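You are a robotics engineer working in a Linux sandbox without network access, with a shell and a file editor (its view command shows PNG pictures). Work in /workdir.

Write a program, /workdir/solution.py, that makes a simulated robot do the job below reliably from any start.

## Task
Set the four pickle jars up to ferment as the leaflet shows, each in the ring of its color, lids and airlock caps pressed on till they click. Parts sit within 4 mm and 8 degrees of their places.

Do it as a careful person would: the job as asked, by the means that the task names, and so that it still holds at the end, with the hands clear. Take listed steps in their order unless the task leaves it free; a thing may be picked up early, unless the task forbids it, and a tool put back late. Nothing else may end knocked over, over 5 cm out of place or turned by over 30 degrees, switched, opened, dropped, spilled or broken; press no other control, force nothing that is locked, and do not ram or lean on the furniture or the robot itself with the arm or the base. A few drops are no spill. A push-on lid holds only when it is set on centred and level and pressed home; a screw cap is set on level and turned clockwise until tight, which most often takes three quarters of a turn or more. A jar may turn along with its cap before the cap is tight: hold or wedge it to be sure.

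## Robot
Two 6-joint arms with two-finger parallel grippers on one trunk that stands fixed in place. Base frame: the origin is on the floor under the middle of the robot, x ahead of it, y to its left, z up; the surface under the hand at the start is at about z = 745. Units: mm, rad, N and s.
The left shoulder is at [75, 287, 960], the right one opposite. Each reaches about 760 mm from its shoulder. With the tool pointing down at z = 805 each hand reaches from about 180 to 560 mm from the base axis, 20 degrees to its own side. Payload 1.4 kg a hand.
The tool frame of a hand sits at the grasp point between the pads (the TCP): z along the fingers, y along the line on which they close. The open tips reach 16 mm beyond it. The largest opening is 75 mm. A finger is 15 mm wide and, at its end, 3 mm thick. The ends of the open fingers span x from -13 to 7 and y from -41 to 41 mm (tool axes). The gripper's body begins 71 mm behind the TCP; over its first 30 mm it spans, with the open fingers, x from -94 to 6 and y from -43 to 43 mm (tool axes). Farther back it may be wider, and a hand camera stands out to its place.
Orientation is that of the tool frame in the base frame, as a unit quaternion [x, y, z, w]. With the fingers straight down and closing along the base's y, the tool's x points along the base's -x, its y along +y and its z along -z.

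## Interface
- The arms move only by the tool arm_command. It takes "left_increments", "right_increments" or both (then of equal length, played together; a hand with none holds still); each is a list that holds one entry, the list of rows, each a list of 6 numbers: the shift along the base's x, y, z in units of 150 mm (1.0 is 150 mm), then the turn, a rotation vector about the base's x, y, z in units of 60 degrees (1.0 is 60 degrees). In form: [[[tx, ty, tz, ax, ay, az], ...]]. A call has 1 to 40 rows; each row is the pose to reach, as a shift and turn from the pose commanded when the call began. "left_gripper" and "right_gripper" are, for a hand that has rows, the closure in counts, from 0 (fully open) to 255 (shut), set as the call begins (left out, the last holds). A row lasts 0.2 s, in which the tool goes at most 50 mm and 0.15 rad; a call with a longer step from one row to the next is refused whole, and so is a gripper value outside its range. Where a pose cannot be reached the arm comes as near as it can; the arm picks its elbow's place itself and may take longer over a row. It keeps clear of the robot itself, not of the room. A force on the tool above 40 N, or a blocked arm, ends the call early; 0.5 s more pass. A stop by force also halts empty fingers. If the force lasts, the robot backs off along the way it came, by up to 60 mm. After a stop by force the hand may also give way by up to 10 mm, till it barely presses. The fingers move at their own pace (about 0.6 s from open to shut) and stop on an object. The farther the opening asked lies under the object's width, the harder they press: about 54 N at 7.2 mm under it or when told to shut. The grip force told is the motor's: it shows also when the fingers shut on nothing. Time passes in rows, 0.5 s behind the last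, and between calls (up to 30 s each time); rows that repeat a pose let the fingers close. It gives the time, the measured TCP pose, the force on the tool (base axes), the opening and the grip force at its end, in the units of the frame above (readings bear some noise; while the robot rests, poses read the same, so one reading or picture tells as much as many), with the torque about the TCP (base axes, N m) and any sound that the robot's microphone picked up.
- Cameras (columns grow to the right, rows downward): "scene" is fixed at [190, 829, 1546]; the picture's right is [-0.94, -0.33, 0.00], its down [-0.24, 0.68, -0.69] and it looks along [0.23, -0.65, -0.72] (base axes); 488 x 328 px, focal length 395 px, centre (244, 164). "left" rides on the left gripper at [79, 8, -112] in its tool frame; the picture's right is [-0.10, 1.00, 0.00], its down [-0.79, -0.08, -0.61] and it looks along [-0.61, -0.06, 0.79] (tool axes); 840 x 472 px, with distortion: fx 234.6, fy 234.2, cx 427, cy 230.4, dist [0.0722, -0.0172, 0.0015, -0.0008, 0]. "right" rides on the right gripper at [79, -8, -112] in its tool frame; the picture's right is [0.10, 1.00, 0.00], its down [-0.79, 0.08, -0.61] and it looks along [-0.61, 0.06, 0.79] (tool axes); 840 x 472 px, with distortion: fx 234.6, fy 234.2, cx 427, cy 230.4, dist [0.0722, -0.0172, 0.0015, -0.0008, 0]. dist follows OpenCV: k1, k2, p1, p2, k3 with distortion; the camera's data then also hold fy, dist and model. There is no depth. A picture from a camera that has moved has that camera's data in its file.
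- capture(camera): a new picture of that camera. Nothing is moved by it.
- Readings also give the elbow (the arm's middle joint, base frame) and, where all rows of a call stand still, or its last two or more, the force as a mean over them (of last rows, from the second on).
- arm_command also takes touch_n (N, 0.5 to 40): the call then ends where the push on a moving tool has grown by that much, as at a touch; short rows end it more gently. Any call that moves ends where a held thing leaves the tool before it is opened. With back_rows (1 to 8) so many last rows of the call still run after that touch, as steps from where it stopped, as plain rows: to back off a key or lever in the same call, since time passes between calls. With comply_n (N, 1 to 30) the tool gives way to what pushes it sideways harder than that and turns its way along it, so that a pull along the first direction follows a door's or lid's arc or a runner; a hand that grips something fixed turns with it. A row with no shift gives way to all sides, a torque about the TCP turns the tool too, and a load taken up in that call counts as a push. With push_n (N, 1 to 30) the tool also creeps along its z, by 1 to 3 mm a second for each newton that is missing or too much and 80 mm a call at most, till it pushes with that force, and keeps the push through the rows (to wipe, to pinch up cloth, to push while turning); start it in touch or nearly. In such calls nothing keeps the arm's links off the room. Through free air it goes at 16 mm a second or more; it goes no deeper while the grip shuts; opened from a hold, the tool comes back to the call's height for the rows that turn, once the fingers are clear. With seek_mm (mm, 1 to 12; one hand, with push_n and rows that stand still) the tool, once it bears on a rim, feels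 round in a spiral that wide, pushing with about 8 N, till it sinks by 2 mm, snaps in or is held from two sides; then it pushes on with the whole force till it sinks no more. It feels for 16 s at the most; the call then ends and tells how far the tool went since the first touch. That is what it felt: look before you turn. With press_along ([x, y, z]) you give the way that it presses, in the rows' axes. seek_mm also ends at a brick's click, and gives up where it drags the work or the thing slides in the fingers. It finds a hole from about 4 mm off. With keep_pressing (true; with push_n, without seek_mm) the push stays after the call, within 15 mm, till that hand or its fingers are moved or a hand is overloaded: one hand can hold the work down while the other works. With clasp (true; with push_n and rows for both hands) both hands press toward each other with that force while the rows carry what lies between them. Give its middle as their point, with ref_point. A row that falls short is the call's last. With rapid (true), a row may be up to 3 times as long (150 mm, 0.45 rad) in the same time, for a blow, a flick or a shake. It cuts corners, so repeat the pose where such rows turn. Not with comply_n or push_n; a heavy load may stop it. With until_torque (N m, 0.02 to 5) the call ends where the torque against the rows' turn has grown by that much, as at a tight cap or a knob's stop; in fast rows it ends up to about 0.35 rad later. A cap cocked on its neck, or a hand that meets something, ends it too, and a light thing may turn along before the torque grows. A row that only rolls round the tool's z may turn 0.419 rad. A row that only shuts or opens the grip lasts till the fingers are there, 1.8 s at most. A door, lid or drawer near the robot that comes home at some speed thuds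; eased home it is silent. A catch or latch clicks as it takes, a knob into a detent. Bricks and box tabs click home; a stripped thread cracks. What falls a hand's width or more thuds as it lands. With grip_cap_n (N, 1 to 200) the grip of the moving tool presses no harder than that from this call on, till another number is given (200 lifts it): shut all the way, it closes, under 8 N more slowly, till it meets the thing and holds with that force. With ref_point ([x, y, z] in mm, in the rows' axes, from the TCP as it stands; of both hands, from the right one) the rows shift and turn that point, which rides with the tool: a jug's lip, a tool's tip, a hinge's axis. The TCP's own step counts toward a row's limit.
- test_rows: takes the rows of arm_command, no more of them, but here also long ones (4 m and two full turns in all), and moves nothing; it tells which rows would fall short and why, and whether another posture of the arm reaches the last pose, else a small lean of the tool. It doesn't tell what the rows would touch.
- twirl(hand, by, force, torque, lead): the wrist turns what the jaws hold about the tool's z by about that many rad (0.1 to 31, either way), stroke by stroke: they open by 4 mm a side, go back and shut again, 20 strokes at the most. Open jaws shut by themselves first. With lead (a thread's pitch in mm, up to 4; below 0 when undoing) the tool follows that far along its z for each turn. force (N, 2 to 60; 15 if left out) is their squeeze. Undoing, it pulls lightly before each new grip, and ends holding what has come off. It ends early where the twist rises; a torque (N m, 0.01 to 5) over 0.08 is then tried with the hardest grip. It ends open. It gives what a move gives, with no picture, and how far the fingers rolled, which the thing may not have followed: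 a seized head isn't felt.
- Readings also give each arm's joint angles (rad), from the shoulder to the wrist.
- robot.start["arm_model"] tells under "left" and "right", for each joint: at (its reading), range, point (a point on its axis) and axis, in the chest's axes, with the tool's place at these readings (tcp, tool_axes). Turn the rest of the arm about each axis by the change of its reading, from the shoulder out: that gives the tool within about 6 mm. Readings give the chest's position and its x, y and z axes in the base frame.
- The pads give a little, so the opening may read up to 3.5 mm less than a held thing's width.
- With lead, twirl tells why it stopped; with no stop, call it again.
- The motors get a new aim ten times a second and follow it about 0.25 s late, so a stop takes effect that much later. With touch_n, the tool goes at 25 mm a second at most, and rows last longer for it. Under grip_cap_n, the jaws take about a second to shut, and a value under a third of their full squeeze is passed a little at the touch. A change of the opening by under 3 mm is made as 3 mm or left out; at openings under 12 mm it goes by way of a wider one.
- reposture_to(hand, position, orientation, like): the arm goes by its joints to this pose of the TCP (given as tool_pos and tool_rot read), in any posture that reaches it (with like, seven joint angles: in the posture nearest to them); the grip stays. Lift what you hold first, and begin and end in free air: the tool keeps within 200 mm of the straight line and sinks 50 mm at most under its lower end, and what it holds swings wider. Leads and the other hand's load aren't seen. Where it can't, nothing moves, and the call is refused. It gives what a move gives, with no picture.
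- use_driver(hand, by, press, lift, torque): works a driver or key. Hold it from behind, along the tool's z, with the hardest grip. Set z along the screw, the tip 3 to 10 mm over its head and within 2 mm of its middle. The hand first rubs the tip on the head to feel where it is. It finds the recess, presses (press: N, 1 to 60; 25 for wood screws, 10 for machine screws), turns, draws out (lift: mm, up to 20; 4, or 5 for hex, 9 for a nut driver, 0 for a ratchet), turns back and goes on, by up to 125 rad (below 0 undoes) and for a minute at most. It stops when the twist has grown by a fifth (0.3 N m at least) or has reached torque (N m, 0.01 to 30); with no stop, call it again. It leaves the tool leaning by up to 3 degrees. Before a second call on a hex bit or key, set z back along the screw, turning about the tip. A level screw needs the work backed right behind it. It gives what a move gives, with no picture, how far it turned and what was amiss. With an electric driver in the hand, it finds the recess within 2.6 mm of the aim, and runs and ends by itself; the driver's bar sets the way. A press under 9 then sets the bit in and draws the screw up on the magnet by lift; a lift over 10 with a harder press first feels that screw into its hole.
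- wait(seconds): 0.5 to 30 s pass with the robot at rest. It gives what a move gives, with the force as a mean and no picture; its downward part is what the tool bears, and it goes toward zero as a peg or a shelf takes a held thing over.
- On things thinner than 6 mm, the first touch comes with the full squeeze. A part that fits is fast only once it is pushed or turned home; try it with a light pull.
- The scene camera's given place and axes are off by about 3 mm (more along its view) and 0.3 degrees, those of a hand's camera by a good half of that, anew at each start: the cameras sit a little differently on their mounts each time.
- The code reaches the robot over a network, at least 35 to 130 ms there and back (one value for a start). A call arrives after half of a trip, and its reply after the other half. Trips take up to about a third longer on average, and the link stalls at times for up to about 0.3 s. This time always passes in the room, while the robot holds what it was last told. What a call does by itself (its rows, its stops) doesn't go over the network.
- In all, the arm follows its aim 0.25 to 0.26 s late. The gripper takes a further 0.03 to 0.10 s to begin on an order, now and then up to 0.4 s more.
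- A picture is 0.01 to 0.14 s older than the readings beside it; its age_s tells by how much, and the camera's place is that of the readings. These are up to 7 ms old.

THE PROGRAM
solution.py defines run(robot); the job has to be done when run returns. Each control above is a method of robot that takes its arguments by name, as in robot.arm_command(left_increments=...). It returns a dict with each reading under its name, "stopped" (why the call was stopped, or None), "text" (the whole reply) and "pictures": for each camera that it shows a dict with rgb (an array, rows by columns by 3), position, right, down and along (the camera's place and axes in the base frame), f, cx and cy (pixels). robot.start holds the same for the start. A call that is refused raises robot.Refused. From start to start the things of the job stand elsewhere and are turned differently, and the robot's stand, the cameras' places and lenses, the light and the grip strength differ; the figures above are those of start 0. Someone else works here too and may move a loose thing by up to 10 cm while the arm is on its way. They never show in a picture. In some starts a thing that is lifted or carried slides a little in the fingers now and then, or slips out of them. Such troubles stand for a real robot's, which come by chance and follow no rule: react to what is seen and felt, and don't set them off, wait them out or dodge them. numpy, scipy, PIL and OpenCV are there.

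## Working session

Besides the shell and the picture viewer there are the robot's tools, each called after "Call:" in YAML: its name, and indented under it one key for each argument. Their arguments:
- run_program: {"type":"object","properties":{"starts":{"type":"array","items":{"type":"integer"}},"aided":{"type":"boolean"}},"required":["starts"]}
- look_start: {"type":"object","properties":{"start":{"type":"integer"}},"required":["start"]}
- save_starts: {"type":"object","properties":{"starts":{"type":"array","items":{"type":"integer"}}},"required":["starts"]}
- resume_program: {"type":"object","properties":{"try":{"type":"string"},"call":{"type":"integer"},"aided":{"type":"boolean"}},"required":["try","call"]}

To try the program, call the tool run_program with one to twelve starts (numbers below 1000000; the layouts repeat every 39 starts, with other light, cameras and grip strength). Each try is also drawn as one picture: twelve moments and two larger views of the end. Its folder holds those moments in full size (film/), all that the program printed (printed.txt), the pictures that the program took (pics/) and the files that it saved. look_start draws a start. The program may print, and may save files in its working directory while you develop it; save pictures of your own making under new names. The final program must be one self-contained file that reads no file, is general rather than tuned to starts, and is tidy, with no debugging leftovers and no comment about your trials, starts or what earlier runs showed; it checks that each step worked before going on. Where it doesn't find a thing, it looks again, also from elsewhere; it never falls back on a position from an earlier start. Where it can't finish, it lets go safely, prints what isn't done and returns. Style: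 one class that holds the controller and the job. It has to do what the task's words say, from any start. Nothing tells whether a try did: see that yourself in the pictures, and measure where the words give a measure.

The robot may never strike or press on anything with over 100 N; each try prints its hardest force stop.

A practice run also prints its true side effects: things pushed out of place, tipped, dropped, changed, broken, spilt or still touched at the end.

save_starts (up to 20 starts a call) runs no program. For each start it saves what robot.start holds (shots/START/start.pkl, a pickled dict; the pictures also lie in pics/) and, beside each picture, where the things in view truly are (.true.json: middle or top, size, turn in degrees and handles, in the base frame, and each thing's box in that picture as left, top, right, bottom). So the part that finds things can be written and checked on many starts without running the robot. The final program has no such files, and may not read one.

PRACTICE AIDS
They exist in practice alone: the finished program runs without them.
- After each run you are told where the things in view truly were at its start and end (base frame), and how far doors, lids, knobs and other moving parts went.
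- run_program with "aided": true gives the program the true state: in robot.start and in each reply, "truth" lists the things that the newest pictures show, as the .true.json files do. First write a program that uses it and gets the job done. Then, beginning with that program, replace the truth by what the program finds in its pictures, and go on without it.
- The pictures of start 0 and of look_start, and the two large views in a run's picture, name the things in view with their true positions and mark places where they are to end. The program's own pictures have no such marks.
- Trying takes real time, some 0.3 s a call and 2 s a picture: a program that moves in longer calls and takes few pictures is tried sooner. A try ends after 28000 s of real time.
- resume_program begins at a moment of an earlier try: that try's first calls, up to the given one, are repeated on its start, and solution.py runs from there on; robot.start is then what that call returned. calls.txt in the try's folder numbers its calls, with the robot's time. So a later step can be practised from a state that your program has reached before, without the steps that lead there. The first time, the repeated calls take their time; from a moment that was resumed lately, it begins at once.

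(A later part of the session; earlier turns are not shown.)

```bash
cd /workdir; cat src/40_fit* src/50_find* | cut -c1-200 | head -420
```

```text
# --------------------------------------------------------------------------- contour fitting
# A thing is a record with its kind, its foot p and its rotation r, whose z is its axis. A twist
# is a shift and a turn about the thing's middle.

SMALL = ("weight", "cap")
VIEW_SLACK = np.array([0.6] * 3 + [0.003] * 3)


def middle(thing):
    return thing.p + thing.r[:, 2] * thing.shape.height / 2


def twisted(thing, twist):
    centre, r = middle(thing), rot(twist[3:])
    return Record(**{**vars(thing), "p": centre + twist[:3] + r @ (thing.p - centre), "r": r @ thing.r})


def move_to(thing, pose):
    thing.p, thing.r = pose.p, pose.r


def outline(thing, eye):
    """Points on a thing's edges as seen from the eye, each with the step to its neighbour."""
    figure, eye = thing.shape, thing.r.T @ (eye - thing.p)
    points, steps = [], []
    for x, y, radius, height in figure.circles:
        count = int(12 + 1.2 * radius)
        a = np.arange(count) * 2 * np.pi / count
        points.append(np.c_[x + radius * np.cos(a), y + radius * np.sin(a), np.full(count, height)])
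        steps.append(np.c_[-np.sin(a), np.cos(a), 0 * a] * 2 * np.pi * radius / count)
    for x, y, _, _, radius, _, low, high in figure.walls:
        count = max(2, int((high - low) / 3))
        half = np.arccos(min(1, radius / np.hypot(eye[0] - x, eye[1] - y)))
        for a in np.arctan2(eye[1] - y, eye[0] - x) + np.array([-half, half]):
            heights = low + (high - low) * (np.arange(count) + 0.5) / count
            points.append(np.c_[np.tile([x + radius * np.cos(a), y + radius * np.sin(a)], (count, 1)), heights])
            steps.append(np.tile(UP * (high - low) / count, (count, 1)))
    for start, end in zip(figure.corners, np.roll(figure.corners, 1, 0)):
        points.append(np.linspace(start, end, 42)[1:-1])
        steps.append(np.tile((end - start) / 41, (40, 1)))
    points, steps = np.vstack(points), np.vstack(steps)
    shown = ~blocked(eye, points, figure.solids + [0, 0, 0, 0.2])
    return points[shown] @ thing.r.T + thing.p, steps[shown] @ thing.r.T


def edge_marks(thing, view, reach, solids):
    """The picture's edges within reach (mm) across the thing's outline, or None if out of view.

    For each outline point: how its place across the edge (px) changes with a twist, the offsets
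    and strengths of the edges near it, and its weight.
    """
    points, steps = outline(thing, view.position)
    pixels, depth = project(view, points)
    keep = (depth > 40) & ((pixels > 3) & (pixels < view.size - 4)).all(1)
    if keep.sum() >= 8:
        keep[keep] = ~blocked(view.position, points[keep], solids)
    if keep.sum() < 8:
        return None
    points, steps, pixels = points[keep], steps[keep], pixels[keep]
    slope = (project(view, points[:, None] + 0.1 * np.eye(3))[0] - pixels[:, None]) / 0.1
    along = apply(slope.transpose(0, 2, 1), steps)
    tangent = unit(along)
    normal = tangent[:, ::-1] * [1, -1]
    shift = apply(slope, normal)
    width = int(min(4 + reach * np.median(norm(shift)), 40))
    offsets = np.arange(-width - 1, width + 1.1, 0.5, dtype=np.float32)
    profile = np.float32(0)
    for side in (-1.3, 0, 1.3):
        grid = ((pixels + side * tangent)[:, None] + offsets[:, None] * normal[:, None]).astype(np.float32)
        profile = profile + cv2.remap(view.smooth, grid, None, cv2.INTER_LINEAR, borderMode=cv2.BORDER_REPLICATE)
    step = np.sqrt((profile[:, 3:] - profile[:, :-3])**2 @ np.ones(3, np.float32)) / 4.5
    left, mid, right = step[:, :-2], step[:, 1:-1], step[:, 2:]
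    peak = np.where((mid > left) & (mid >= right), mid, 0)
    where = offsets[2:-3] + 0.25 + 0.25 * (left - right) / np.minimum(left - 2 * mid + right, -1e-6)
    own, weight = np.ones_like(peak), np.minimum(norm(along) / 3, 1)
    spin = np.cross(points - middle(thing), shift)
    if thing.kind in SMALL:
        # Its edges have its tint on one side, those of a rare direction count more, and its apparent
        # size is too rough to tell its distance.
        tint = np.pad(tints(thing.tint)[colour_code(profile / 3)], ((0, 0), (2, 1)), "edge")
        own = np.minimum(0.2 + 1.3 * np.maximum(tint[:, :-8], tint[:, 8:]), 1)
        rare = ((normal @ normal.T)**8 @ weight + 2)**-0.5
        weight = weight * rare * weight.sum() / (weight @ rare)
        sight = unit(middle(thing) - view.position)
        shift = shift - np.outer(shift @ sight, sight)
    order = np.argsort(-peak * own, 1)[:, :int(2 + width / 2)]
    peak, where, own = (np.take_along_axis(each, order, 1) for each in (peak, where, own))
    level = 5 + 0.15 * peak[:, :1]
    return Record(slope=np.hstack([shift, spin]), where=where * (peak > 0), weight=weight, width=width,
                  strength=own * peak**2 / (peak**2 + level**2), pixels=pixels, view=view)


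def edge_support(marks, offsets, blur):
    """How well offsets (px, one row for each outline point) are backed by edges: 0 to 1."""
    best = 0
    for where, strength in zip(marks.where.T[..., None], marks.strength.T[..., None]):
        best = np.maximum(best, strength * np.exp((offsets - where)**2 * (-0.5 / blur**2)))
    return best


def search_twist(marks, spread, random):
    """The twist that puts most of the outline on edges, by a narrowing random search."""
    width = max(m.width for m in marks) + 4
    grid = np.arange(-width, width + 0.1, 0.5, dtype=np.float32)
    slope = np.float32(np.vstack([m.slope for m in marks]) @ spread)
    weight = np.float32(np.concatenate([m.weight for m in marks]))
    rows = np.arange(len(slope), dtype=np.int32)[:, None] * len(grid)
    size = spread.shape[1]
    best, cloud = np.zeros((1, size)), random.normal(size=(1200, size))
    for blur, keep, shrink in ((1.8, 30, 0.35), (1.3, 12, 0.15), (0.9, 6, 0.06), (0.9, 1, 0)):
        table = np.vstack([edge_support(m, grid[None], blur) for m in marks])
        cloud = np.vstack([best, cloud], dtype=np.float32)
        cell = np.clip(slope @ (2 * cloud.T) + (2 * width + 0.5), 0, len(grid) - 1).astype(np.int32)
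        score = weight @ table.take(rows + cell) / weight.sum() - 0.004 * np.sum(cloud**2, 1)
        best = cloud[np.argsort(-score)[:keep]]
        cloud = np.repeat(best, 480 // keep, 0) + shrink * random.normal(size=(480 // keep * keep, size))
    return spread @ best[0]


def camera_design(marks, thing):
    """How the outline's offsets change with a shift and a turn of the camera."""
    shift, spin = marks.slope[:, :3], marks.slope[:, 3:]
    return -np.hstack([shift, spin + np.cross(middle(thing) - marks.view.position, shift)])


def cover(thing, view, others):
    """The solids of the hands, and of those other things that may hide this one in a view."""
    sight, solids = middle(thing) - view.position, [view.hands]
    for other in others:
        offset = middle(other) - view.position
        aside = offset - sight * np.clip(offset @ sight / (sight @ sight), 0, 1)
        if other is not thing and norm(aside) < other.shape.span + thing.shape.span:
            solids.append(placed(other.shape.solids, other.p, other.r))
    return np.concatenate(solids)


def all_marks(thing, views, reach, others):
    """The edges near a thing's outline in each view that shows it past the hands and other things."""
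    marks = [edge_marks(thing, view, reach, cover(thing, view, others)) for view in views]
    return [m for m in marks if m is not None]


def support(marks):
    """The share of an outline that lies on edges, and how much outline there is."""
    total = sum(m.weight.sum() for m in marks)
    return sum(m.weight @ edge_support(m, np.zeros((1, 1)), 0.9)[:, 0] for m in marks) / (total + 1), total


def spread_of(thing, shift, lift, tilt):
    """Twists for a unit normal: shifts sideways and up (mm), and a part's tilts or a base's turn (rad)."""
    turns = thing.r[:, :2] if thing.kind in PARTS else thing.r[:, 2:]
    return linalg.block_diag(np.diag([shift, shift, lift]), tilt * turns)


def search(thing, views, spread, others):
    """The thing moved, within about twice the spread, to where its outline fits best."""
    reach = 2.5 * (np.abs(spread[:3]).max() + np.abs(spread[3:]).max() * thing.shape.height / 2)
    marks = all_marks(thing, views, reach, others)
    return twisted(thing, search_twist(marks, spread, np.random.default_rng(0))) if marks else thing


def register(view, thing, others):
    """Shifts a view's camera to where a thing's outline fits best."""
    for marks in all_marks(thing, [view], 5, others):
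        marks.slope = camera_design(marks, thing)
        shift = search_twist([marks], 1.5 * np.eye(6, 3), np.random.default_rng(0))[:3]
        view.position, view.hands = view.position + shift, placed(view.hands, shift, np.eye(3))


def adjust(things, spreads, views, others, priors=None, calibration=None):
    """Robust least squares on the poses of things and the slack of the views, in place.

    Each thing is drawn to its prior pose within its spread. With a calibration, the arms' error
    models are corrected as well. Returns each thing's support.
    """
    shared = len(calibration.doubt) if calibration else 0
    slacks = [np.c_[error_slope(view, calibration.errors[view.hand]) @ calibration.doubt, np.diag(VIEW_SPREAD)]
              if calibration else np.diag(VIEW_SLACK) for view in views]
    own = [np.r_[:shared, shared + 6 * k:shared + 6 * k + 6] for k in range(len(views))]
    first = np.cumsum([shared + 6 * len(views)] + [spread.shape[1] for spread in spreads])
    prior, groups = np.zeros(first[-1]), []
    for thing, spread, at, old in zip(things, spreads, first, priors or things):
        back = np.r_[middle(old) - middle(thing), rotvec(align(thing.r[:, 2], old.r[:, 2]))]
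        prior[at:at + spread.shape[1]] = np.linalg.lstsq(spread, back)[0]
        for marks in all_marks(thing, views, 2, others + things):
            k = next(k for k, view in enumerate(views) if view is marks.view)
            groups.append((marks, np.r_[own[k], at:at + spread.shape[1]],
                           np.hstack([camera_design(marks, thing) @ slacks[k], marks.slope @ spread])))
    state = np.zeros(len(prior))
    for blur in (1.5, 1.2, 1.0, 0.8, 0.7, 0.7):
        h, g = np.eye(len(state)), prior.copy()
        for marks, index, design in groups:
            near = np.exp(-0.5 * (((design @ state[index])[:, None] - marks.where) / blur)**2) * marks.strength
            total = near.sum(1)
            weight = marks.weight * total / (total + 0.25) / (0.6 + blur)**2
            h[np.ix_(index, index)] += design.T @ (design * weight[:, None])
            g[index] += design.T @ (weight * (near * marks.where).sum(1) / (total + 1e-9))
        state = np.linalg.solve(h, g)
    for view, slack, index in zip(views, slacks, own):
        change = slack @ state[index]
        view.position, view.rotation = view.position + change[:3], rot(change[3:]) @ view.rotation
    for thing, spread, at in zip(things, spreads, first):
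        move_to(thing, twisted(thing, spread @ state[at:at + spread.shape[1]]))
    if calibration:
        for error, change in zip(calibration.errors.values(), np.split(calibration.doubt @ state[:shared], 2)):
            error += change
    return [support(all_marks(thing, views, 1, others + things)) for thing in things]


# ------------------------------------------------------------------------------ finding things
# Each pixel is shared out among tints by how near it is to their sample colours.

PALETTE = {
    "table": [(215, 158, 118), (111, 71, 40), (207, 148, 99), (145, 100, 64)],
    "board": [(83, 67, 42), (263, 241, 178), (249, 226, 163), (191, 171, 117)],
    "caddy": [(136, 102, 90), (102, 59, 37), (103, 68, 53)],
    "mint": [(100, 129, 108), (121, 128, 97), (147, 177, 158)],
    "white": [(269, 266, 265), (104, 90, 65), (204, 178, 169)],
    "black": [(108, 104, 101), (65, 56, 47)],
    "grey": [(107, 94, 73), (176, 169, 166), (134, 124, 111)],
    "red": [(237, 144, 121), (204, 58, 42), (185, 76, 57), (157, 28, 17)],
    "green": [(119, 160, 95), (149, 157, 107), (18, 29, 6), (87, 79, 45)],
    "orange": [(145, 84, 45), (262, 205, 117), (123, 42, 8), (264, 172, 72)],
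    "purple": [(89, 61, 54), (97, 49, 59), (47, 12, 37), (174, 127, 152), (155, 92, 167)],
    "yellow": [(106, 73, 9), (267, 254, 109), (124, 96, 45), (209, 197, 117)],
}
# For each kind of part: its tints, the heights above ground at which it shows, and rings (radius, height) inside it.
LOOKS = {
    "jar": ("", (28, 50, 62), [(25, 6), (25, 25), (25, 45), (25, 64), (12, 64)]),
    "weight": ("mint", (5, 14), [(20, 1.5), (20, 7), (6, 14), (6, 23)]),
    "lid": ("white black", (8, 18), [(28, 3), (28, 12), (20, 12), (11, 24)]),
    "airlock": ("grey white", (14, 26, 42), [(2, 3), (2, 11), (12, 21), (12, 33), (12, 46), (12, 57)]),
    "cap": ("red", (5, 12), [(16, 1.5), (16, 11), (8, 6)]),
}
WOOD = np.array([1.39, 1.0, 0.655])
CELL = 4.0
GRID = np.stack(np.meshgrid(np.arange(150, 900, CELL), np.arange(-760, 760, CELL), indexing="ij"), -1)


@functools.cache
def tint_table():
    """The share of each tint for every colour of 6 bits a channel."""
    def feature(rgb):
        return np.float32(np.log(np.add(rgb, 12.0)) @ [[12, 0, 4 / 3], [-12, 10, 4 / 3], [0, -10, 4 / 3]])

    colours = feature(np.indices((64, 64, 64)).reshape(3, -1).T * 4 + 1.5)
    near = np.array([functools.reduce(np.logaddexp, (-np.sum((colours - sample)**2, 1) for sample in feature(samples)))
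                     for samples in PALETTE.values()]).T
    near = np.exp(near - near.max(1, keepdims=True))
    return near / near.sum(1, keepdims=True)


@functools.cache
def tints(names):
    """For every colour, the joint share of the named tints."""
    return tint_table()[:, [list(PALETTE).index(name) for name in names.split()]].sum(1)


def colour_code(rgb):
    """The place of colours in the tint table."""
    return np.int32(rgb) // 4 @ np.int32([4096, 64, 1])


def smoothed(rgb, balance):
    return cv2.transform(cv2.GaussianBlur(rgb, (0, 0), 0.6), np.diag(balance))


def sample(view, points):
    """The colours at which points appear in a view, and whether they are in it and clear of the hands."""
    pixels, depth = project(view, points)
    inside = np.clip(pixels, 0, view.size - 1)
    u, v = np.moveaxis(np.rint(inside).astype(int), -1, 0)
    return view.smooth[v, u], (depth > 40) & (inside == pixels).all(-1) & (view.free[v, u] > 0)


def white_balance(views):
    """The gains that give the table its own colour in these views of one camera."""
    balance, points = np.ones(3), np.insert(patch((300, 750), (-550, 550))[::23], 2, TABLE, 1)
    colours = np.vstack([colours[shown] for colours, shown in (sample(view, points) for view in views)])
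    for _ in range(3):
        wood = colours[tints("table")[colour_code(np.minimum(colours * balance, 255))] > 0.5] + 1.0
        balance = WOOD / np.median(wood / wood[:, 1:2], 0)
    return balance


def mask_hands(view):
    """Gives a view the solids of both hands, and a mask of the pixels in which neither shows."""
    view.hands = np.concatenate([
        placed(loft_solids(hand_lofts(arm.hand, opening)[2 * (arm.hand == view.hand):], 1.5),
               *true_pose(arm.hand, arm.error, q)) for arm, q, opening in view.arms])
    width, height = view.size
    pixels = np.mgrid[4:height:8, 4:width:8][::-1].reshape(2, -1).T
    rays = np.c_[unproject(view, pixels), np.ones(len(pixels))] @ view.rotation.T
    hidden = blocked(view.position, view.position + 900 * rays, view.hands).reshape(height // 8, -1)
    view.free = np.uint8(cv2.resize(np.float32(hidden), (width, height)) < 0.02)


def colour_votes(views, points, table):
    """What a colour table says of points, as a mean over the views in which the nearer count more."""
    total, seen = 0, 0.1
    for view in views:
        colours, shown = sample(view, points)
        weight = np.float32(shown * 300.0**2 / np.maximum(np.sum((points - view.position)**2, -1), 200**2))
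        total, seen = total + table[colour_code(colours)].T * weight.T, seen + weight.T
    return (total / seen).T


def tint_maps(views, heights):
    """For each tint, its share in each cell of the grid at these heights."""
    shares = colour_votes(views, np.dstack([GRID, np.broadcast_to(heights, GRID.shape[:2])]), tint_table())
    return dict(zip(PALETTE, np.moveaxis(shares, -1, 0)))


def patch(x, y):
    """Points that fill a rectangle."""
    return np.mgrid[x[0] + 1:x[1]:2, y[0] + 1:y[1]:2].reshape(2, -1).T


def best_place(kind, layers, yaws):
    """A thing on the table, placed so that each layer's points gather the most from its map."""
    best, reach = None, int(max(norm(points).max() for points, _ in layers) / CELL) + 2
    for yaw in np.radians(yaws):
        score = 0
        for points, values in layers:
            kernel = np.zeros((2 * reach + 1,) * 2, np.float32)
            np.add.at(kernel, tuple(np.rint(points @ turn(2, yaw)[:2, :2].T / CELL + reach).astype(int).T), 1)
            score = score + cv2.filter2D(values, -1, kernel / len(points), borderType=cv2.BORDER_CONSTANT)
        if not best or score.max() > best.score:
            best = thing_at(kind, [*GRID.reshape(-1, 2)[score.argmax()], TABLE], turn(2, yaw), score=score.max())
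    return best


def settle(thing, views, others, spreads):
    """Fits a thing's outline by searches of narrowing spread."""
    for spread in spreads:
        move_to(thing, search(thing, views, spread_of(thing, *spread), others))
    return thing


def evidence(thing, views, others):
    """How much more of a thing's outline lies on edges than chance would have it."""
    share, total = support(all_marks(thing, views, 1, others))
    return (share - 0.4) * total


def find_caddy(views):
    shares, around = tint_maps(views, TABLE + 35), SPINS[:, :2, 0] * 35.5
    caddy = best_place("caddy", [(around + at, shares[colour]) for colour, at in RING_PLACES.items()], range(0, 360, 4))
    return settle(caddy, views, [], [(3, 3, 0.02), (1.5, 1.5, 0.01)]) if caddy.score > 1 else None


def find_boards(views, top):
    """The plain board and the one with the sockets."""
    shares, boards = tint_maps(views, BOARD), []
    light = np.where(top, shares["board"] - shares["table"] - shares["caddy"], -0.5)
    inside, around = patch((-140, 140), (-135, 135)), patch((-156, 156), (-151, 151))
    for _ in range(2):
        board = best_place("board", [(inside, 3 * light), (around, -2 * light)], range(0, 180, 3))
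        light[(np.abs((GRID - board.p[:2]) @ board.r[:2, :2]) < 140).all(-1)] = -1
        ways = [settle(thing_at(kind, board.p, board.r @ turn(2, k * np.pi / 2)), views, [],
                       [(3, 2, 0.02), (1.5, 1, 0.01)]) for kind, count in (("board", 2), ("rack", 4))
                for k in range(count)]
        boards.append(max(ways, key=lambda way: evidence(way, views, [])))
    return boards


def find_table(wood):
    """The cells of the table top, from the share of its tint in each."""
    pieces = ndimage.label(ndimage.binary_opening(wood > 0.55, iterations=3))[0]
    cells = np.argwhere((pieces > 0) & (np.bincount(pieces.ravel()) > 1500)[pieces])[:, ::-1].astype(np.int32)
    return cv2.fillConvexPoly(np.zeros(wood.shape, np.uint8), cv2.convexHull(cells), 1) > 0


def find_leaflet(wood, bare):
    """The leaflet that leans back from the bare table, and the cells that it covers."""
    paper = (1 - 2 * wood) * bare * (GRID[..., 0] > 500)
    edge = best_place("board", [(patch((0, 60), (-208, 208)), paper), (patch((-30, 0), (-230, 230)), -paper)],
                      range(-45, 46, 3))
    local = (GRID - edge.p[:2]) @ edge.r[:2, :2]
    return (obstacle([box((-8, 200), (-225, 225), (-100, 320))], edge.p, edge.r @ turn(1, 0.54)),
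            (local[..., 0] > -20) & (np.abs(local[..., 1]) < 235 + 0.15 * local[..., 0]))


def ground_heights(grounds):
    """For each cell of the grid, the height of what a part would come to rest on."""
    heights = np.full(GRID.shape[:2], TABLE)
    for ground in grounds:
        for top in np.unique(ground.shape.blocks[:, 7]) + ground.p[2]:
            points = np.c_[GRID.reshape(-1, 2), np.full(heights.size, top - 3)]
            np.maximum(heights, top, where=distance(points, ground, 1.0).reshape(heights.shape) < -1.5, out=heights)
    return heights


def cell_of(points):
    index = np.clip(np.rint((points[..., :2] - GRID[0, 0]) / CELL), 0, np.subtract(GRID.shape[:2], 1))
    return tuple(np.moveaxis(index.astype(int), -1, 0))


def core_points(kind):
    return np.vstack([np.c_[radius * SPINS[k % 2 * 2::4, :2, 0], np.full(9, height)]
                      for k, (radius, height) in enumerate(LOOKS[kind][2])])


def colour_match(views, points, tint, others):
    """How much of a tint the views show at sets of points, not counting those inside other things."""
    share, flat = colour_votes(views, points, tints(tint)), points.reshape(-1, 3)
    for other in others:
        if other.kind in PARTS and norm(middle(other) - flat[0]) < 130:
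            share = share * (distance(flat, other, 5.0) > 2).reshape(share.shape)
    return share.mean(-1)


def resting_poses(kind, tint, views, near, heights, others):
    """The likeliest ways for a part to rest near a place, by its colour: parts, the best first."""
    figure, core, rim = SHAPES[kind], core_points(kind), rim_points(kind)
    tilts = {"jar": (18, 65, 90), "airlock": (65, 90)}.get(kind, (14, 26, 145))
    r = np.array([np.eye(3), turn(1, np.pi)] + [spin @ turn(1, np.radians(tilt)) for tilt in tilts
                                                for spin in SPINS[::2 if 60 < tilt < 100 else 4]])
    centres, shifts = np.tile(near, (len(r), 1)), np.indices((3, 3)).reshape(2, -1).T - 1
    for step, keep in ((figure.span / 4, 24), (figure.span / 8, 14), (figure.span / 18, 14)):
```

```bash
cd /workdir; cat src/40_fit* src/50_find* | tail -n +421; cat src/60_plan*
```

```text
        feet = centres[:, None] + step * shifts - apply(r, core.mean(0))[:, None, :2]
        feet = np.dstack([feet, np.zeros(feet.shape[:2])])
        edges = feet[:, :, None] + (rim @ r.transpose(0, 2, 1))[:, None]
        feet[..., 2] = (heights[cell_of(edges)] - edges[..., 2]).max(-1)
        score = colour_match(views, feet[:, :, None] + (core @ r.transpose(0, 2, 1))[:, None], tint, others)
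        order = np.argsort(-score.max(1) - (r[:, 2, 2] > 0.999))[:keep]
        r, feet, score = r[order], feet[order, score.argmax(1)[order]], score.max(1)[order]
        centres = (feet + apply(r, core.mean(0)))[:, :2]
    return [thing_at(kind, feet[k], r[k], tint=tint, match=score[k]) for k in np.argsort(-score)]


def rate(part, views, others):
    """Notes how well a part's colour and outline are borne out; upside down is the less likely."""
    points = core_points(part.kind) @ part.r.T + part.p
    part.match = colour_match(views, points, part.tint, [other for other in others if other is not part])
    part.support = support(all_marks(part, views, 1, others))[0]
    part.score = part.match * (part.support - 0.3) * (0.8 if part.r[2, 2] < -0.3 else 1)
    return part


def nearest_views(views, point, count):
    return sorted(views, key=lambda view: norm(view.position - point) + 1000 * ~sample(view, point)[1])[:count]


def fit_part(kind, tint, views, near, heights, others):
    """The part near a place, in the pose that its colour and its outline bear out best, or None."""
    def fit(pose):
        return rate(settle(pose, views, others, [(2.5, 2, 0.1), (1.2, 1.2, 0.04)]), views, others)

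    views = nearest_views(views, np.r_[near, heights[cell_of(near)] + 20], 9)
    poses, tried = resting_poses(kind, tint, views, near, heights, others), []
    if poses[0].match < 0.22:
        return None
    for pose in sorted(poses, key=lambda pose: pose.r[2, 2] < 0.999):
        if pose.match > 0.8 * poses[0].match and len(tried) < 5 and all(
                angle_between(pose.r[:, 2], other.r[:, 2]) > 0.2 for other in tried):
            tried.append(fit(pose))
            if pose.support > 0.62 and pose.match > poses[0].match - 0.02 and pose.r[2, 2] > 0.99:
                break
    best = max(tried, key=lambda pose: pose.score)
    if 0.37 < best.support < 0.62:
        if best.r[2, 2] < 0.8:
            step, swap = 0.15 * best.shape.height, 2 * core_points(kind)[:, 2].mean() - best.shape.height
            twists = [np.r_[(slide + flip * swap) * best.r[:, 2], flip * np.pi * best.r[:, 0]]
                      for slide in (-step, 0, step) for flip in (0, 1)]
        else:
            twists = [np.r_[0, 0, 0, 0.2 * spin[:, 0]] for spin in SPINS[::9]]
        best = max([best] + [fit(twisted(best, twist)) for twist in twists], key=lambda pose: pose.score)
    return best if best.match > 0.22 and best.support > 0.43 else None


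def find_parts(wanted, views, area, heights, known):
    """Up to the wanted number of parts of each kind and tint, in the area and apart from known things."""
    terrain, found = ndimage.grey_closing(ndimage.grey_opening(heights, 7), 7), []
    for kind, tint, count in wanted:
        blur, fits = SHAPES[kind].radius / CELL / 2, []
        shares = [colour_votes(views, np.dstack([GRID, terrain + height]), tints(tint)) for height in LOOKS[kind][1]]
        strength = area * np.max([ndimage.gaussian_filter(share, blur) - 0.7 * ndimage.gaussian_filter(share, 5 * blur)
                                  for share in shares], 0)
        for thing in known + found:
            if thing.kind in PARTS:
                strength[footprint(thing)] = 0
            elif thing.kind == "caddy" and kind == "jar":
                strength[norm(GRID - (thing.p + thing.r[:, :2] @ RING_PLACES[tint])[:2]) < 70] *= 0.4
        for _ in range(count + 4):
            near, peak, others = GRID.reshape(-1, 2)[strength.argmax()], strength.max(), known + found + fits
            if peak < (0.15 if len(fits) < count else 0.9 * min(part.strength for part in fits)):
                break
            part = fit_part(kind, tint, views, near, heights, others)
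            if part and all(norm(middle(part) - middle(other)) > 22 for other in others if other.kind in PARTS):
                part.strength = peak
                strength[footprint(part)] = 0
                fits.append(part)
            strength[norm(GRID - near) < 1.3 * SHAPES[kind].radius] = 0
        fits = sorted(fits, key=lambda part: -part.score)[:count]
        for k, part in enumerate(fits):
            others = known + found + fits[:k] + fits[k + 1:]
            if part.r[2, 2] < 0.8 and any(norm(middle(part) - middle(other)) < 80 for other in fits[k + 1:] + fits[:k]):
                again = fit_part(kind, tint, views, middle(part)[:2], heights, others)
                fits[k] = again if again and again.score > part.score else part
        found += fits
    return found


def footprint(part):
    """The cells of the grid that a part takes up, with a margin."""
    points = np.c_[GRID.reshape(-1, 2), np.full(GRID[..., 0].size, middle(part)[2])]
    return distance(points, part, 9.0).reshape(GRID.shape[:2]) < 8


def is_gone(part, view, others):
    """Whether a view shows the place of a part, but neither its colour nor its outline."""
    points = core_points(part.kind) @ part.r.T + part.p
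    colours, shown = sample(view, points)
    shown &= ~blocked(view.position, points, cover(part, view, others))
    return (shown.mean() > 0.7 and tints(part.tint)[colour_code(colours[shown])].mean() < 0.1
            and support(all_marks(part, [view], 1, others))[0] < 0.42)


def refit(thing, views, others, spread):
    """Fits a thing near where it was; it is looked for farther off if that leaves it poorly borne out."""
    def fit(*spreads):
        pose = settle(Record(**vars(thing)), views, rest, spreads)
        return support(all_marks(pose, views, 1, rest))[0], pose

    rest = [other for other in others if other is not thing]
    share, pose = fit(spread)
    if share < 0.6:
        wider, farther = fit(2.5 * np.array(spread), 0.6 * np.array(spread))
        if wider > share + 0.06:
            share, pose = wider, farther
    move_to(thing, pose)
    return share


def apart(a, b):
    """The distance between the middles of two poses of a part, and the angle between their axes."""
    return np.array([norm(middle(a) - middle(b)), angle_between(a.r[:, 2], b.r[:, 2])])


def in_place(part, goal):
    """Whether a part, as it is seen, sits at a goal."""
    off = middle(part) - middle(goal)
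    return norm(off[:2]) < 3.5 and abs(off[2]) < 4.5 and apart(part, goal)[1] < 0.12


def anchor(things, views, heights, calibration):
    """Corrects the calibration with the things' outlines and with what stands flat on the ground."""
    for _ in range(2):
        priors, spreads = [], []
        for thing in things:
            ground = heights[cell_of(thing.p)] if thing.kind in PARTS else TABLE
            flat = thing.kind not in PARTS or (thing.r[2, 2] > 0.997 and abs(thing.p[2] - ground) < 2.5)
            priors.append(thing_at(thing.kind, [*thing.p[:2], ground]) if flat else thing)
            spreads.append(spread_of(thing, 8, 0.4 if flat else 5, 0.01 if flat and thing.kind in PARTS else 0.05))
        adjust(things, spreads, views, [], priors, calibration)


# ---------------------------------------------------------------------------------- planning
# A grip is the tool's pose in the frame of the part that it holds, with the width held. A hold is
# a height on the part's axis, how far along the fingers the axis passes, the width and a cost.

HOLDS = {
    "jar": [(62, -2, 60, 0), (72, -2, 60, 0.3), (50, 4, 60, 0.6), (30, 6, 60, 1.2)],
    "weight": [(19, 10, 16, 0), (22, 11, 16, 0.2), (4, 12, 44, 2)],
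    "lid": [(20.5, 10, 25, 0), (22, 11, 25, 0.3), (7, 11, 60, 2)],
    "airlock": [(40, 5, 30, 0), (40, 10, 30, 0.2), (51, 9, 30, 0.6), (28, 9, 30, 0.8), (8, 10, 9, 1.5)],
    "cap": [(7, 11, 36, 0), (8.5, 11, 36, 0.3), (4.5, 11, 36, 0.8)],
}
LEANS = np.radians(np.r_[-165:-29:15, -20, -8, 5:62:8, 70, 80, 90:181:15])
NO_LOAD = np.zeros((0, 3))
REST = np.array([0.0, -0.05, 1.45, 1.1, np.pi / 2, 0.0])
WIDEST = 75.0


@functools.cache
def grips(kind):
    """All the grips on a kind of part that touch it with the pads alone."""
    result, part = [], thing_at(kind, np.zeros(3))
    for (height, depth, width, cost), lean in itertools.product(HOLDS[kind], LEANS):
        r = tool_down(0, lean)
        p = UP * height - r[:, 2] * depth
        if distance(p + hand_points("left", width + 4) @ r.T, part).min() > 0.7:
            result.append(Record(p=p, r=r, width=width, wide=min(width + 14, WIDEST), loose=width + 10,
                                 cost=cost + 1.5 * abs(lean - 0.25)))
    return result


def gripping(part, grip, near):
    """The tool's pose for a grip on a part, turned about the part's axis as near as can be to a pose."""
    fit = grip.r @ near.r.T @ part.r
    r = part.r @ turn(2, np.arctan2(fit[0, 1] - fit[1, 0], fit[0, 0] + fit[1, 1]))
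    return Record(p=part.p + r @ grip.p, r=r @ grip.r, way=near.way)


def load_of(part, grip):
    """A held part's rim points in the tool frame."""
    return (rim_points(part.kind) - grip.p) @ grip.r


def clearance(arm, q, opening, obstacles, load=NO_LOAD, limit=25.0):
    """How far an arm at each set of motor angles stays from the obstacles, up to the limit."""
    points, radii = arm_points(arm, q, opening, load)
    gap = np.full(len(q), limit)
    for chosen in (radii < 10, radii >= 10):
        flat, reach = points[:, chosen].reshape(-1, 3), limit + radii[chosen].max()
        low, high = flat.min(0) - reach, flat.max(0) + reach
        for thing in obstacles:
            if norm(np.clip(thing.p, low, high) - thing.p) < thing.shape.extent:
                gap = np.minimum(gap, (distance(flat, thing, reach).reshape(len(q), -1) - radii[chosen]).min(1))
    return gap


def posture_cost(q):
    return 6 * np.maximum(0.3 - joint_room(q), 0) + 0.25 * (q[..., 4] - np.pi / 2)**2 + 0.25 * q[..., 5]**2


def stance(arm, part, grip, opening, grounds, obstacles, least=1.0):
    """The best way round to have this grip on a part, or None.

    It holds the tool's pose, the way out from there (up, but in the plane of the fingers) and a cost.
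    """
    p, r = part.p + part.r @ SPINS @ grip.p, part.r @ SPINS @ grip.r
    way = unit(UP - r[..., 1] * r[:, 2, 1:2])
    chosen = np.flatnonzero((r[:, 2, 2] < 0.1) & (joint_room(inverse(arm.hand, p, r)) > -0.02))
    if not len(chosen):
        return None
    line = p[chosen] + np.array([0, 20, 72])[:, None, None] * way[chosen]
    q = motor_angles(arm.hand, arm.error, line, np.stack([r[chosen]] * 3))
    keep = joint_room(q).min(0) > 0.06
    if keep.any():
        keep[keep] = clearance(arm, q[0, keep], opening, grounds, limit=2.0) > least - 0.3
    if not keep.any():
        return None
    chosen, q = chosen[keep], q[:, keep]
    gap = clearance(arm, q.reshape(-1, 6), opening, obstacles, limit=14.0).reshape(3, -1).min(0)
    cost = posture_cost(q[0]) + 5 * (1 - gap / 14)**3 + 4 * r[chosen, 2, 1]**2
    k = np.argmin(np.where(gap > least, cost, np.inf))
    return Record(arm=arm, part=part, grip=grip, p=p[chosen[k]], r=r[chosen[k]], way=way[chosen[k]],
                  cost=cost[k], gap=gap[k]) if gap[k] > least else None


def meeting(give, take, obstacles):
    """The tool poses at which one hand, with its grip, passes a part to the other, or None."""
    spins, giver, taker = SPINS[::3], give.arm, take.arm
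    gap = np.full(len(spins), 12.0)
    for held, coming in ((give.grip.width, take.grip.wide), (give.grip.wide, take.grip.width)):
        skin = (take.grip.p + hand_points(taker.hand, coming) @ take.grip.r.T) @ spins.transpose(0, 2, 1)
        hand = obstacle(hand_blocks(giver.hand, held), give.grip.p, give.grip.r)
        gap = np.minimum(gap, distance(skin.reshape(-1, 3), hand, 12.0).reshape(len(spins), -1).min(1))
    if gap.max() < 6:
        return None
    random = np.random.default_rng(0)
    spins = spins[random.choice(np.flatnonzero(gap >= max(6, gap.max() - 2)), 6000)]
    r, p = Rotation.random(6000, random).as_matrix(), random.uniform([260, -60, 970], [420, 60, 1060], (6000, 3))
    sides = [(giver, p + r @ give.grip.p, r @ give.grip.r), (taker, p + r @ spins @ take.grip.p, r @ spins @ take.grip.r)]
    q = np.array([[inverse(arm.hand, at - back * axes[..., 2], axes) for back in (0, 70)] for arm, at, axes in sides])
    cost = np.where(joint_room(q).min((0, 1)) > 0.2, posture_cost(q).sum((0, 1)), np.inf)
    cost += (sides[0][2][:, 2, 2] + sides[1][2][:, 2, 2]) + 2 * np.abs(sides[0][2][:, 2, 1])
    for k in np.argsort(cost)[:min(40, np.isfinite(cost).sum())]:
        links_apart = clearance(taker, q[1, :, k], take.grip.wide, arm_obstacles(giver, q[0, 0, k], 0)[1:]).min() > 24
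        if links_apart and all(clearance(arm, angles, WIDEST, obstacles).min() > 24
                               for arm, angles in zip((giver, taker), q[:, :, k])):
            return [Record(p=at[k], r=axes[k], way=-axes[k, :, 2], gap=gap.max()) for _, at, axes in sides]
    return None


def placing(arm, goal, grip, grounds, obstacles, least=1.0):
    """The stance for setting a part in its place; a weight may be let go a little above it."""
    found = []
    for drop in (0, 7, 14) if goal.kind == "weight" else (0,):
        place = stance(arm, thing_at(goal.kind, goal.p + drop * UP), grip, grip.loose, grounds, obstacles, least)
        if place:
            place.goal, place.drop, place.cost = goal, drop, place.cost + grip.cost + drop / 5
            found.append(place)
    return min(found, key=lambda place: place.cost, default=None)


def resample(hand, path, step):
    """Points along a path of motor angles, about a step (mm) apart, and the way covered at each."""
    share = np.linspace(0, 1, 12, endpoint=False)[:, None]
    q = np.vstack([a + share * (b - a) for a, b in zip(path, path[1:])] + [path[-1]])
    way = np.r_[0, np.cumsum(strides(hand, q) + 1e-6)]
    even = np.linspace(0, way[-1], 2 + int(way[-1] / step))
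    return np.array([np.interp(even, way, column) for column in q.T]).T, even


def strides(hand, q):
    """The length of each step of the tool, a turn counting as much as it does toward a row's limit."""
    p, r = forward(hand, q)
    return np.maximum(norm(np.diff(p, axis=0)), 333 * norm(rotvec(r[1:] @ r[:-1].transpose(0, 2, 1))))


def route(arm, start, goal, opening, obstacles, load):
    """The shortest of some paths of motor angles that stays clear of the obstacles, or None."""
    def raised(q, by):
        return np.clip(q + by * np.array([0, -1, 0, 1, 0, 0]), Q_MIN + 0.05, Q_MAX - 0.05)

    rises, random = (0, 0.07, 0.15, 0.25, 0.4, 0.6), np.random.default_rng(0)
    paths = [[start, raised(start, a), raised(goal, b), goal] for a in rises for b in rises]
    paths += [[start, raised(start, a), REST + random.normal(0, 0.3, 6) * [1.5, 1, 1, 1, 1, 1], raised(goal, b), goal]
              for a, b in random.choice(rises, (60, 2))]
    tracks = [(path, *resample(arm.hand, path, 14)) for path in paths if joint_room(np.array(path[2])) > 0]
    ends = clearance(arm, np.array([start, goal]), opening, obstacles, load) - 1
    if ends[1] < -4:
        return None
    best, least = None, -12.0
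    for path, q, way in sorted(tracks, key=lambda track: track[2][-1]):
        needed = np.minimum(np.minimum(ends[0] + 0.3 * way, ends[1] + 0.3 * (way[-1] - way)), 24)
        spare = (clearance(arm, q, opening, obstacles, load) - needed).min()
        if spare >= 0:
            return path
        if spare > least:
            best, least = path, spare
    return best


def angles_at(arm, pose, heights):
    """The motor angles with the tool backed off from a pose along its way out."""
    p = pose.p + np.multiply.outer(heights, pose.way)
    return motor_angles(arm.hand, arm.error, p, np.broadcast_to(pose.r, p.shape + (3,)))


def viewpoints(arm, target, ranges):
    """Motor angles at which the hand's camera sees the target clear of its fingers, and its places."""
    grid = np.array(list(itertools.product(np.radians(np.arange(-130, 131, 13)), np.radians([12, 30, 48, 66]),
                                           np.radians([-35, 0, 35]), ranges)))
    heading, pitch, aside, away = grid.T
    r = tool_down(heading, pitch)
    sight = r @ turn(1, -0.3) @ turn(0, aside)[..., 2:]
    eye = target - away[:, None] * sight[..., 0]
    q = motor_angles(arm.hand, arm.error, eye - r @ CAMERA, r)
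    keep = joint_room(q) > 0.1
    return q[keep], eye[keep]
```

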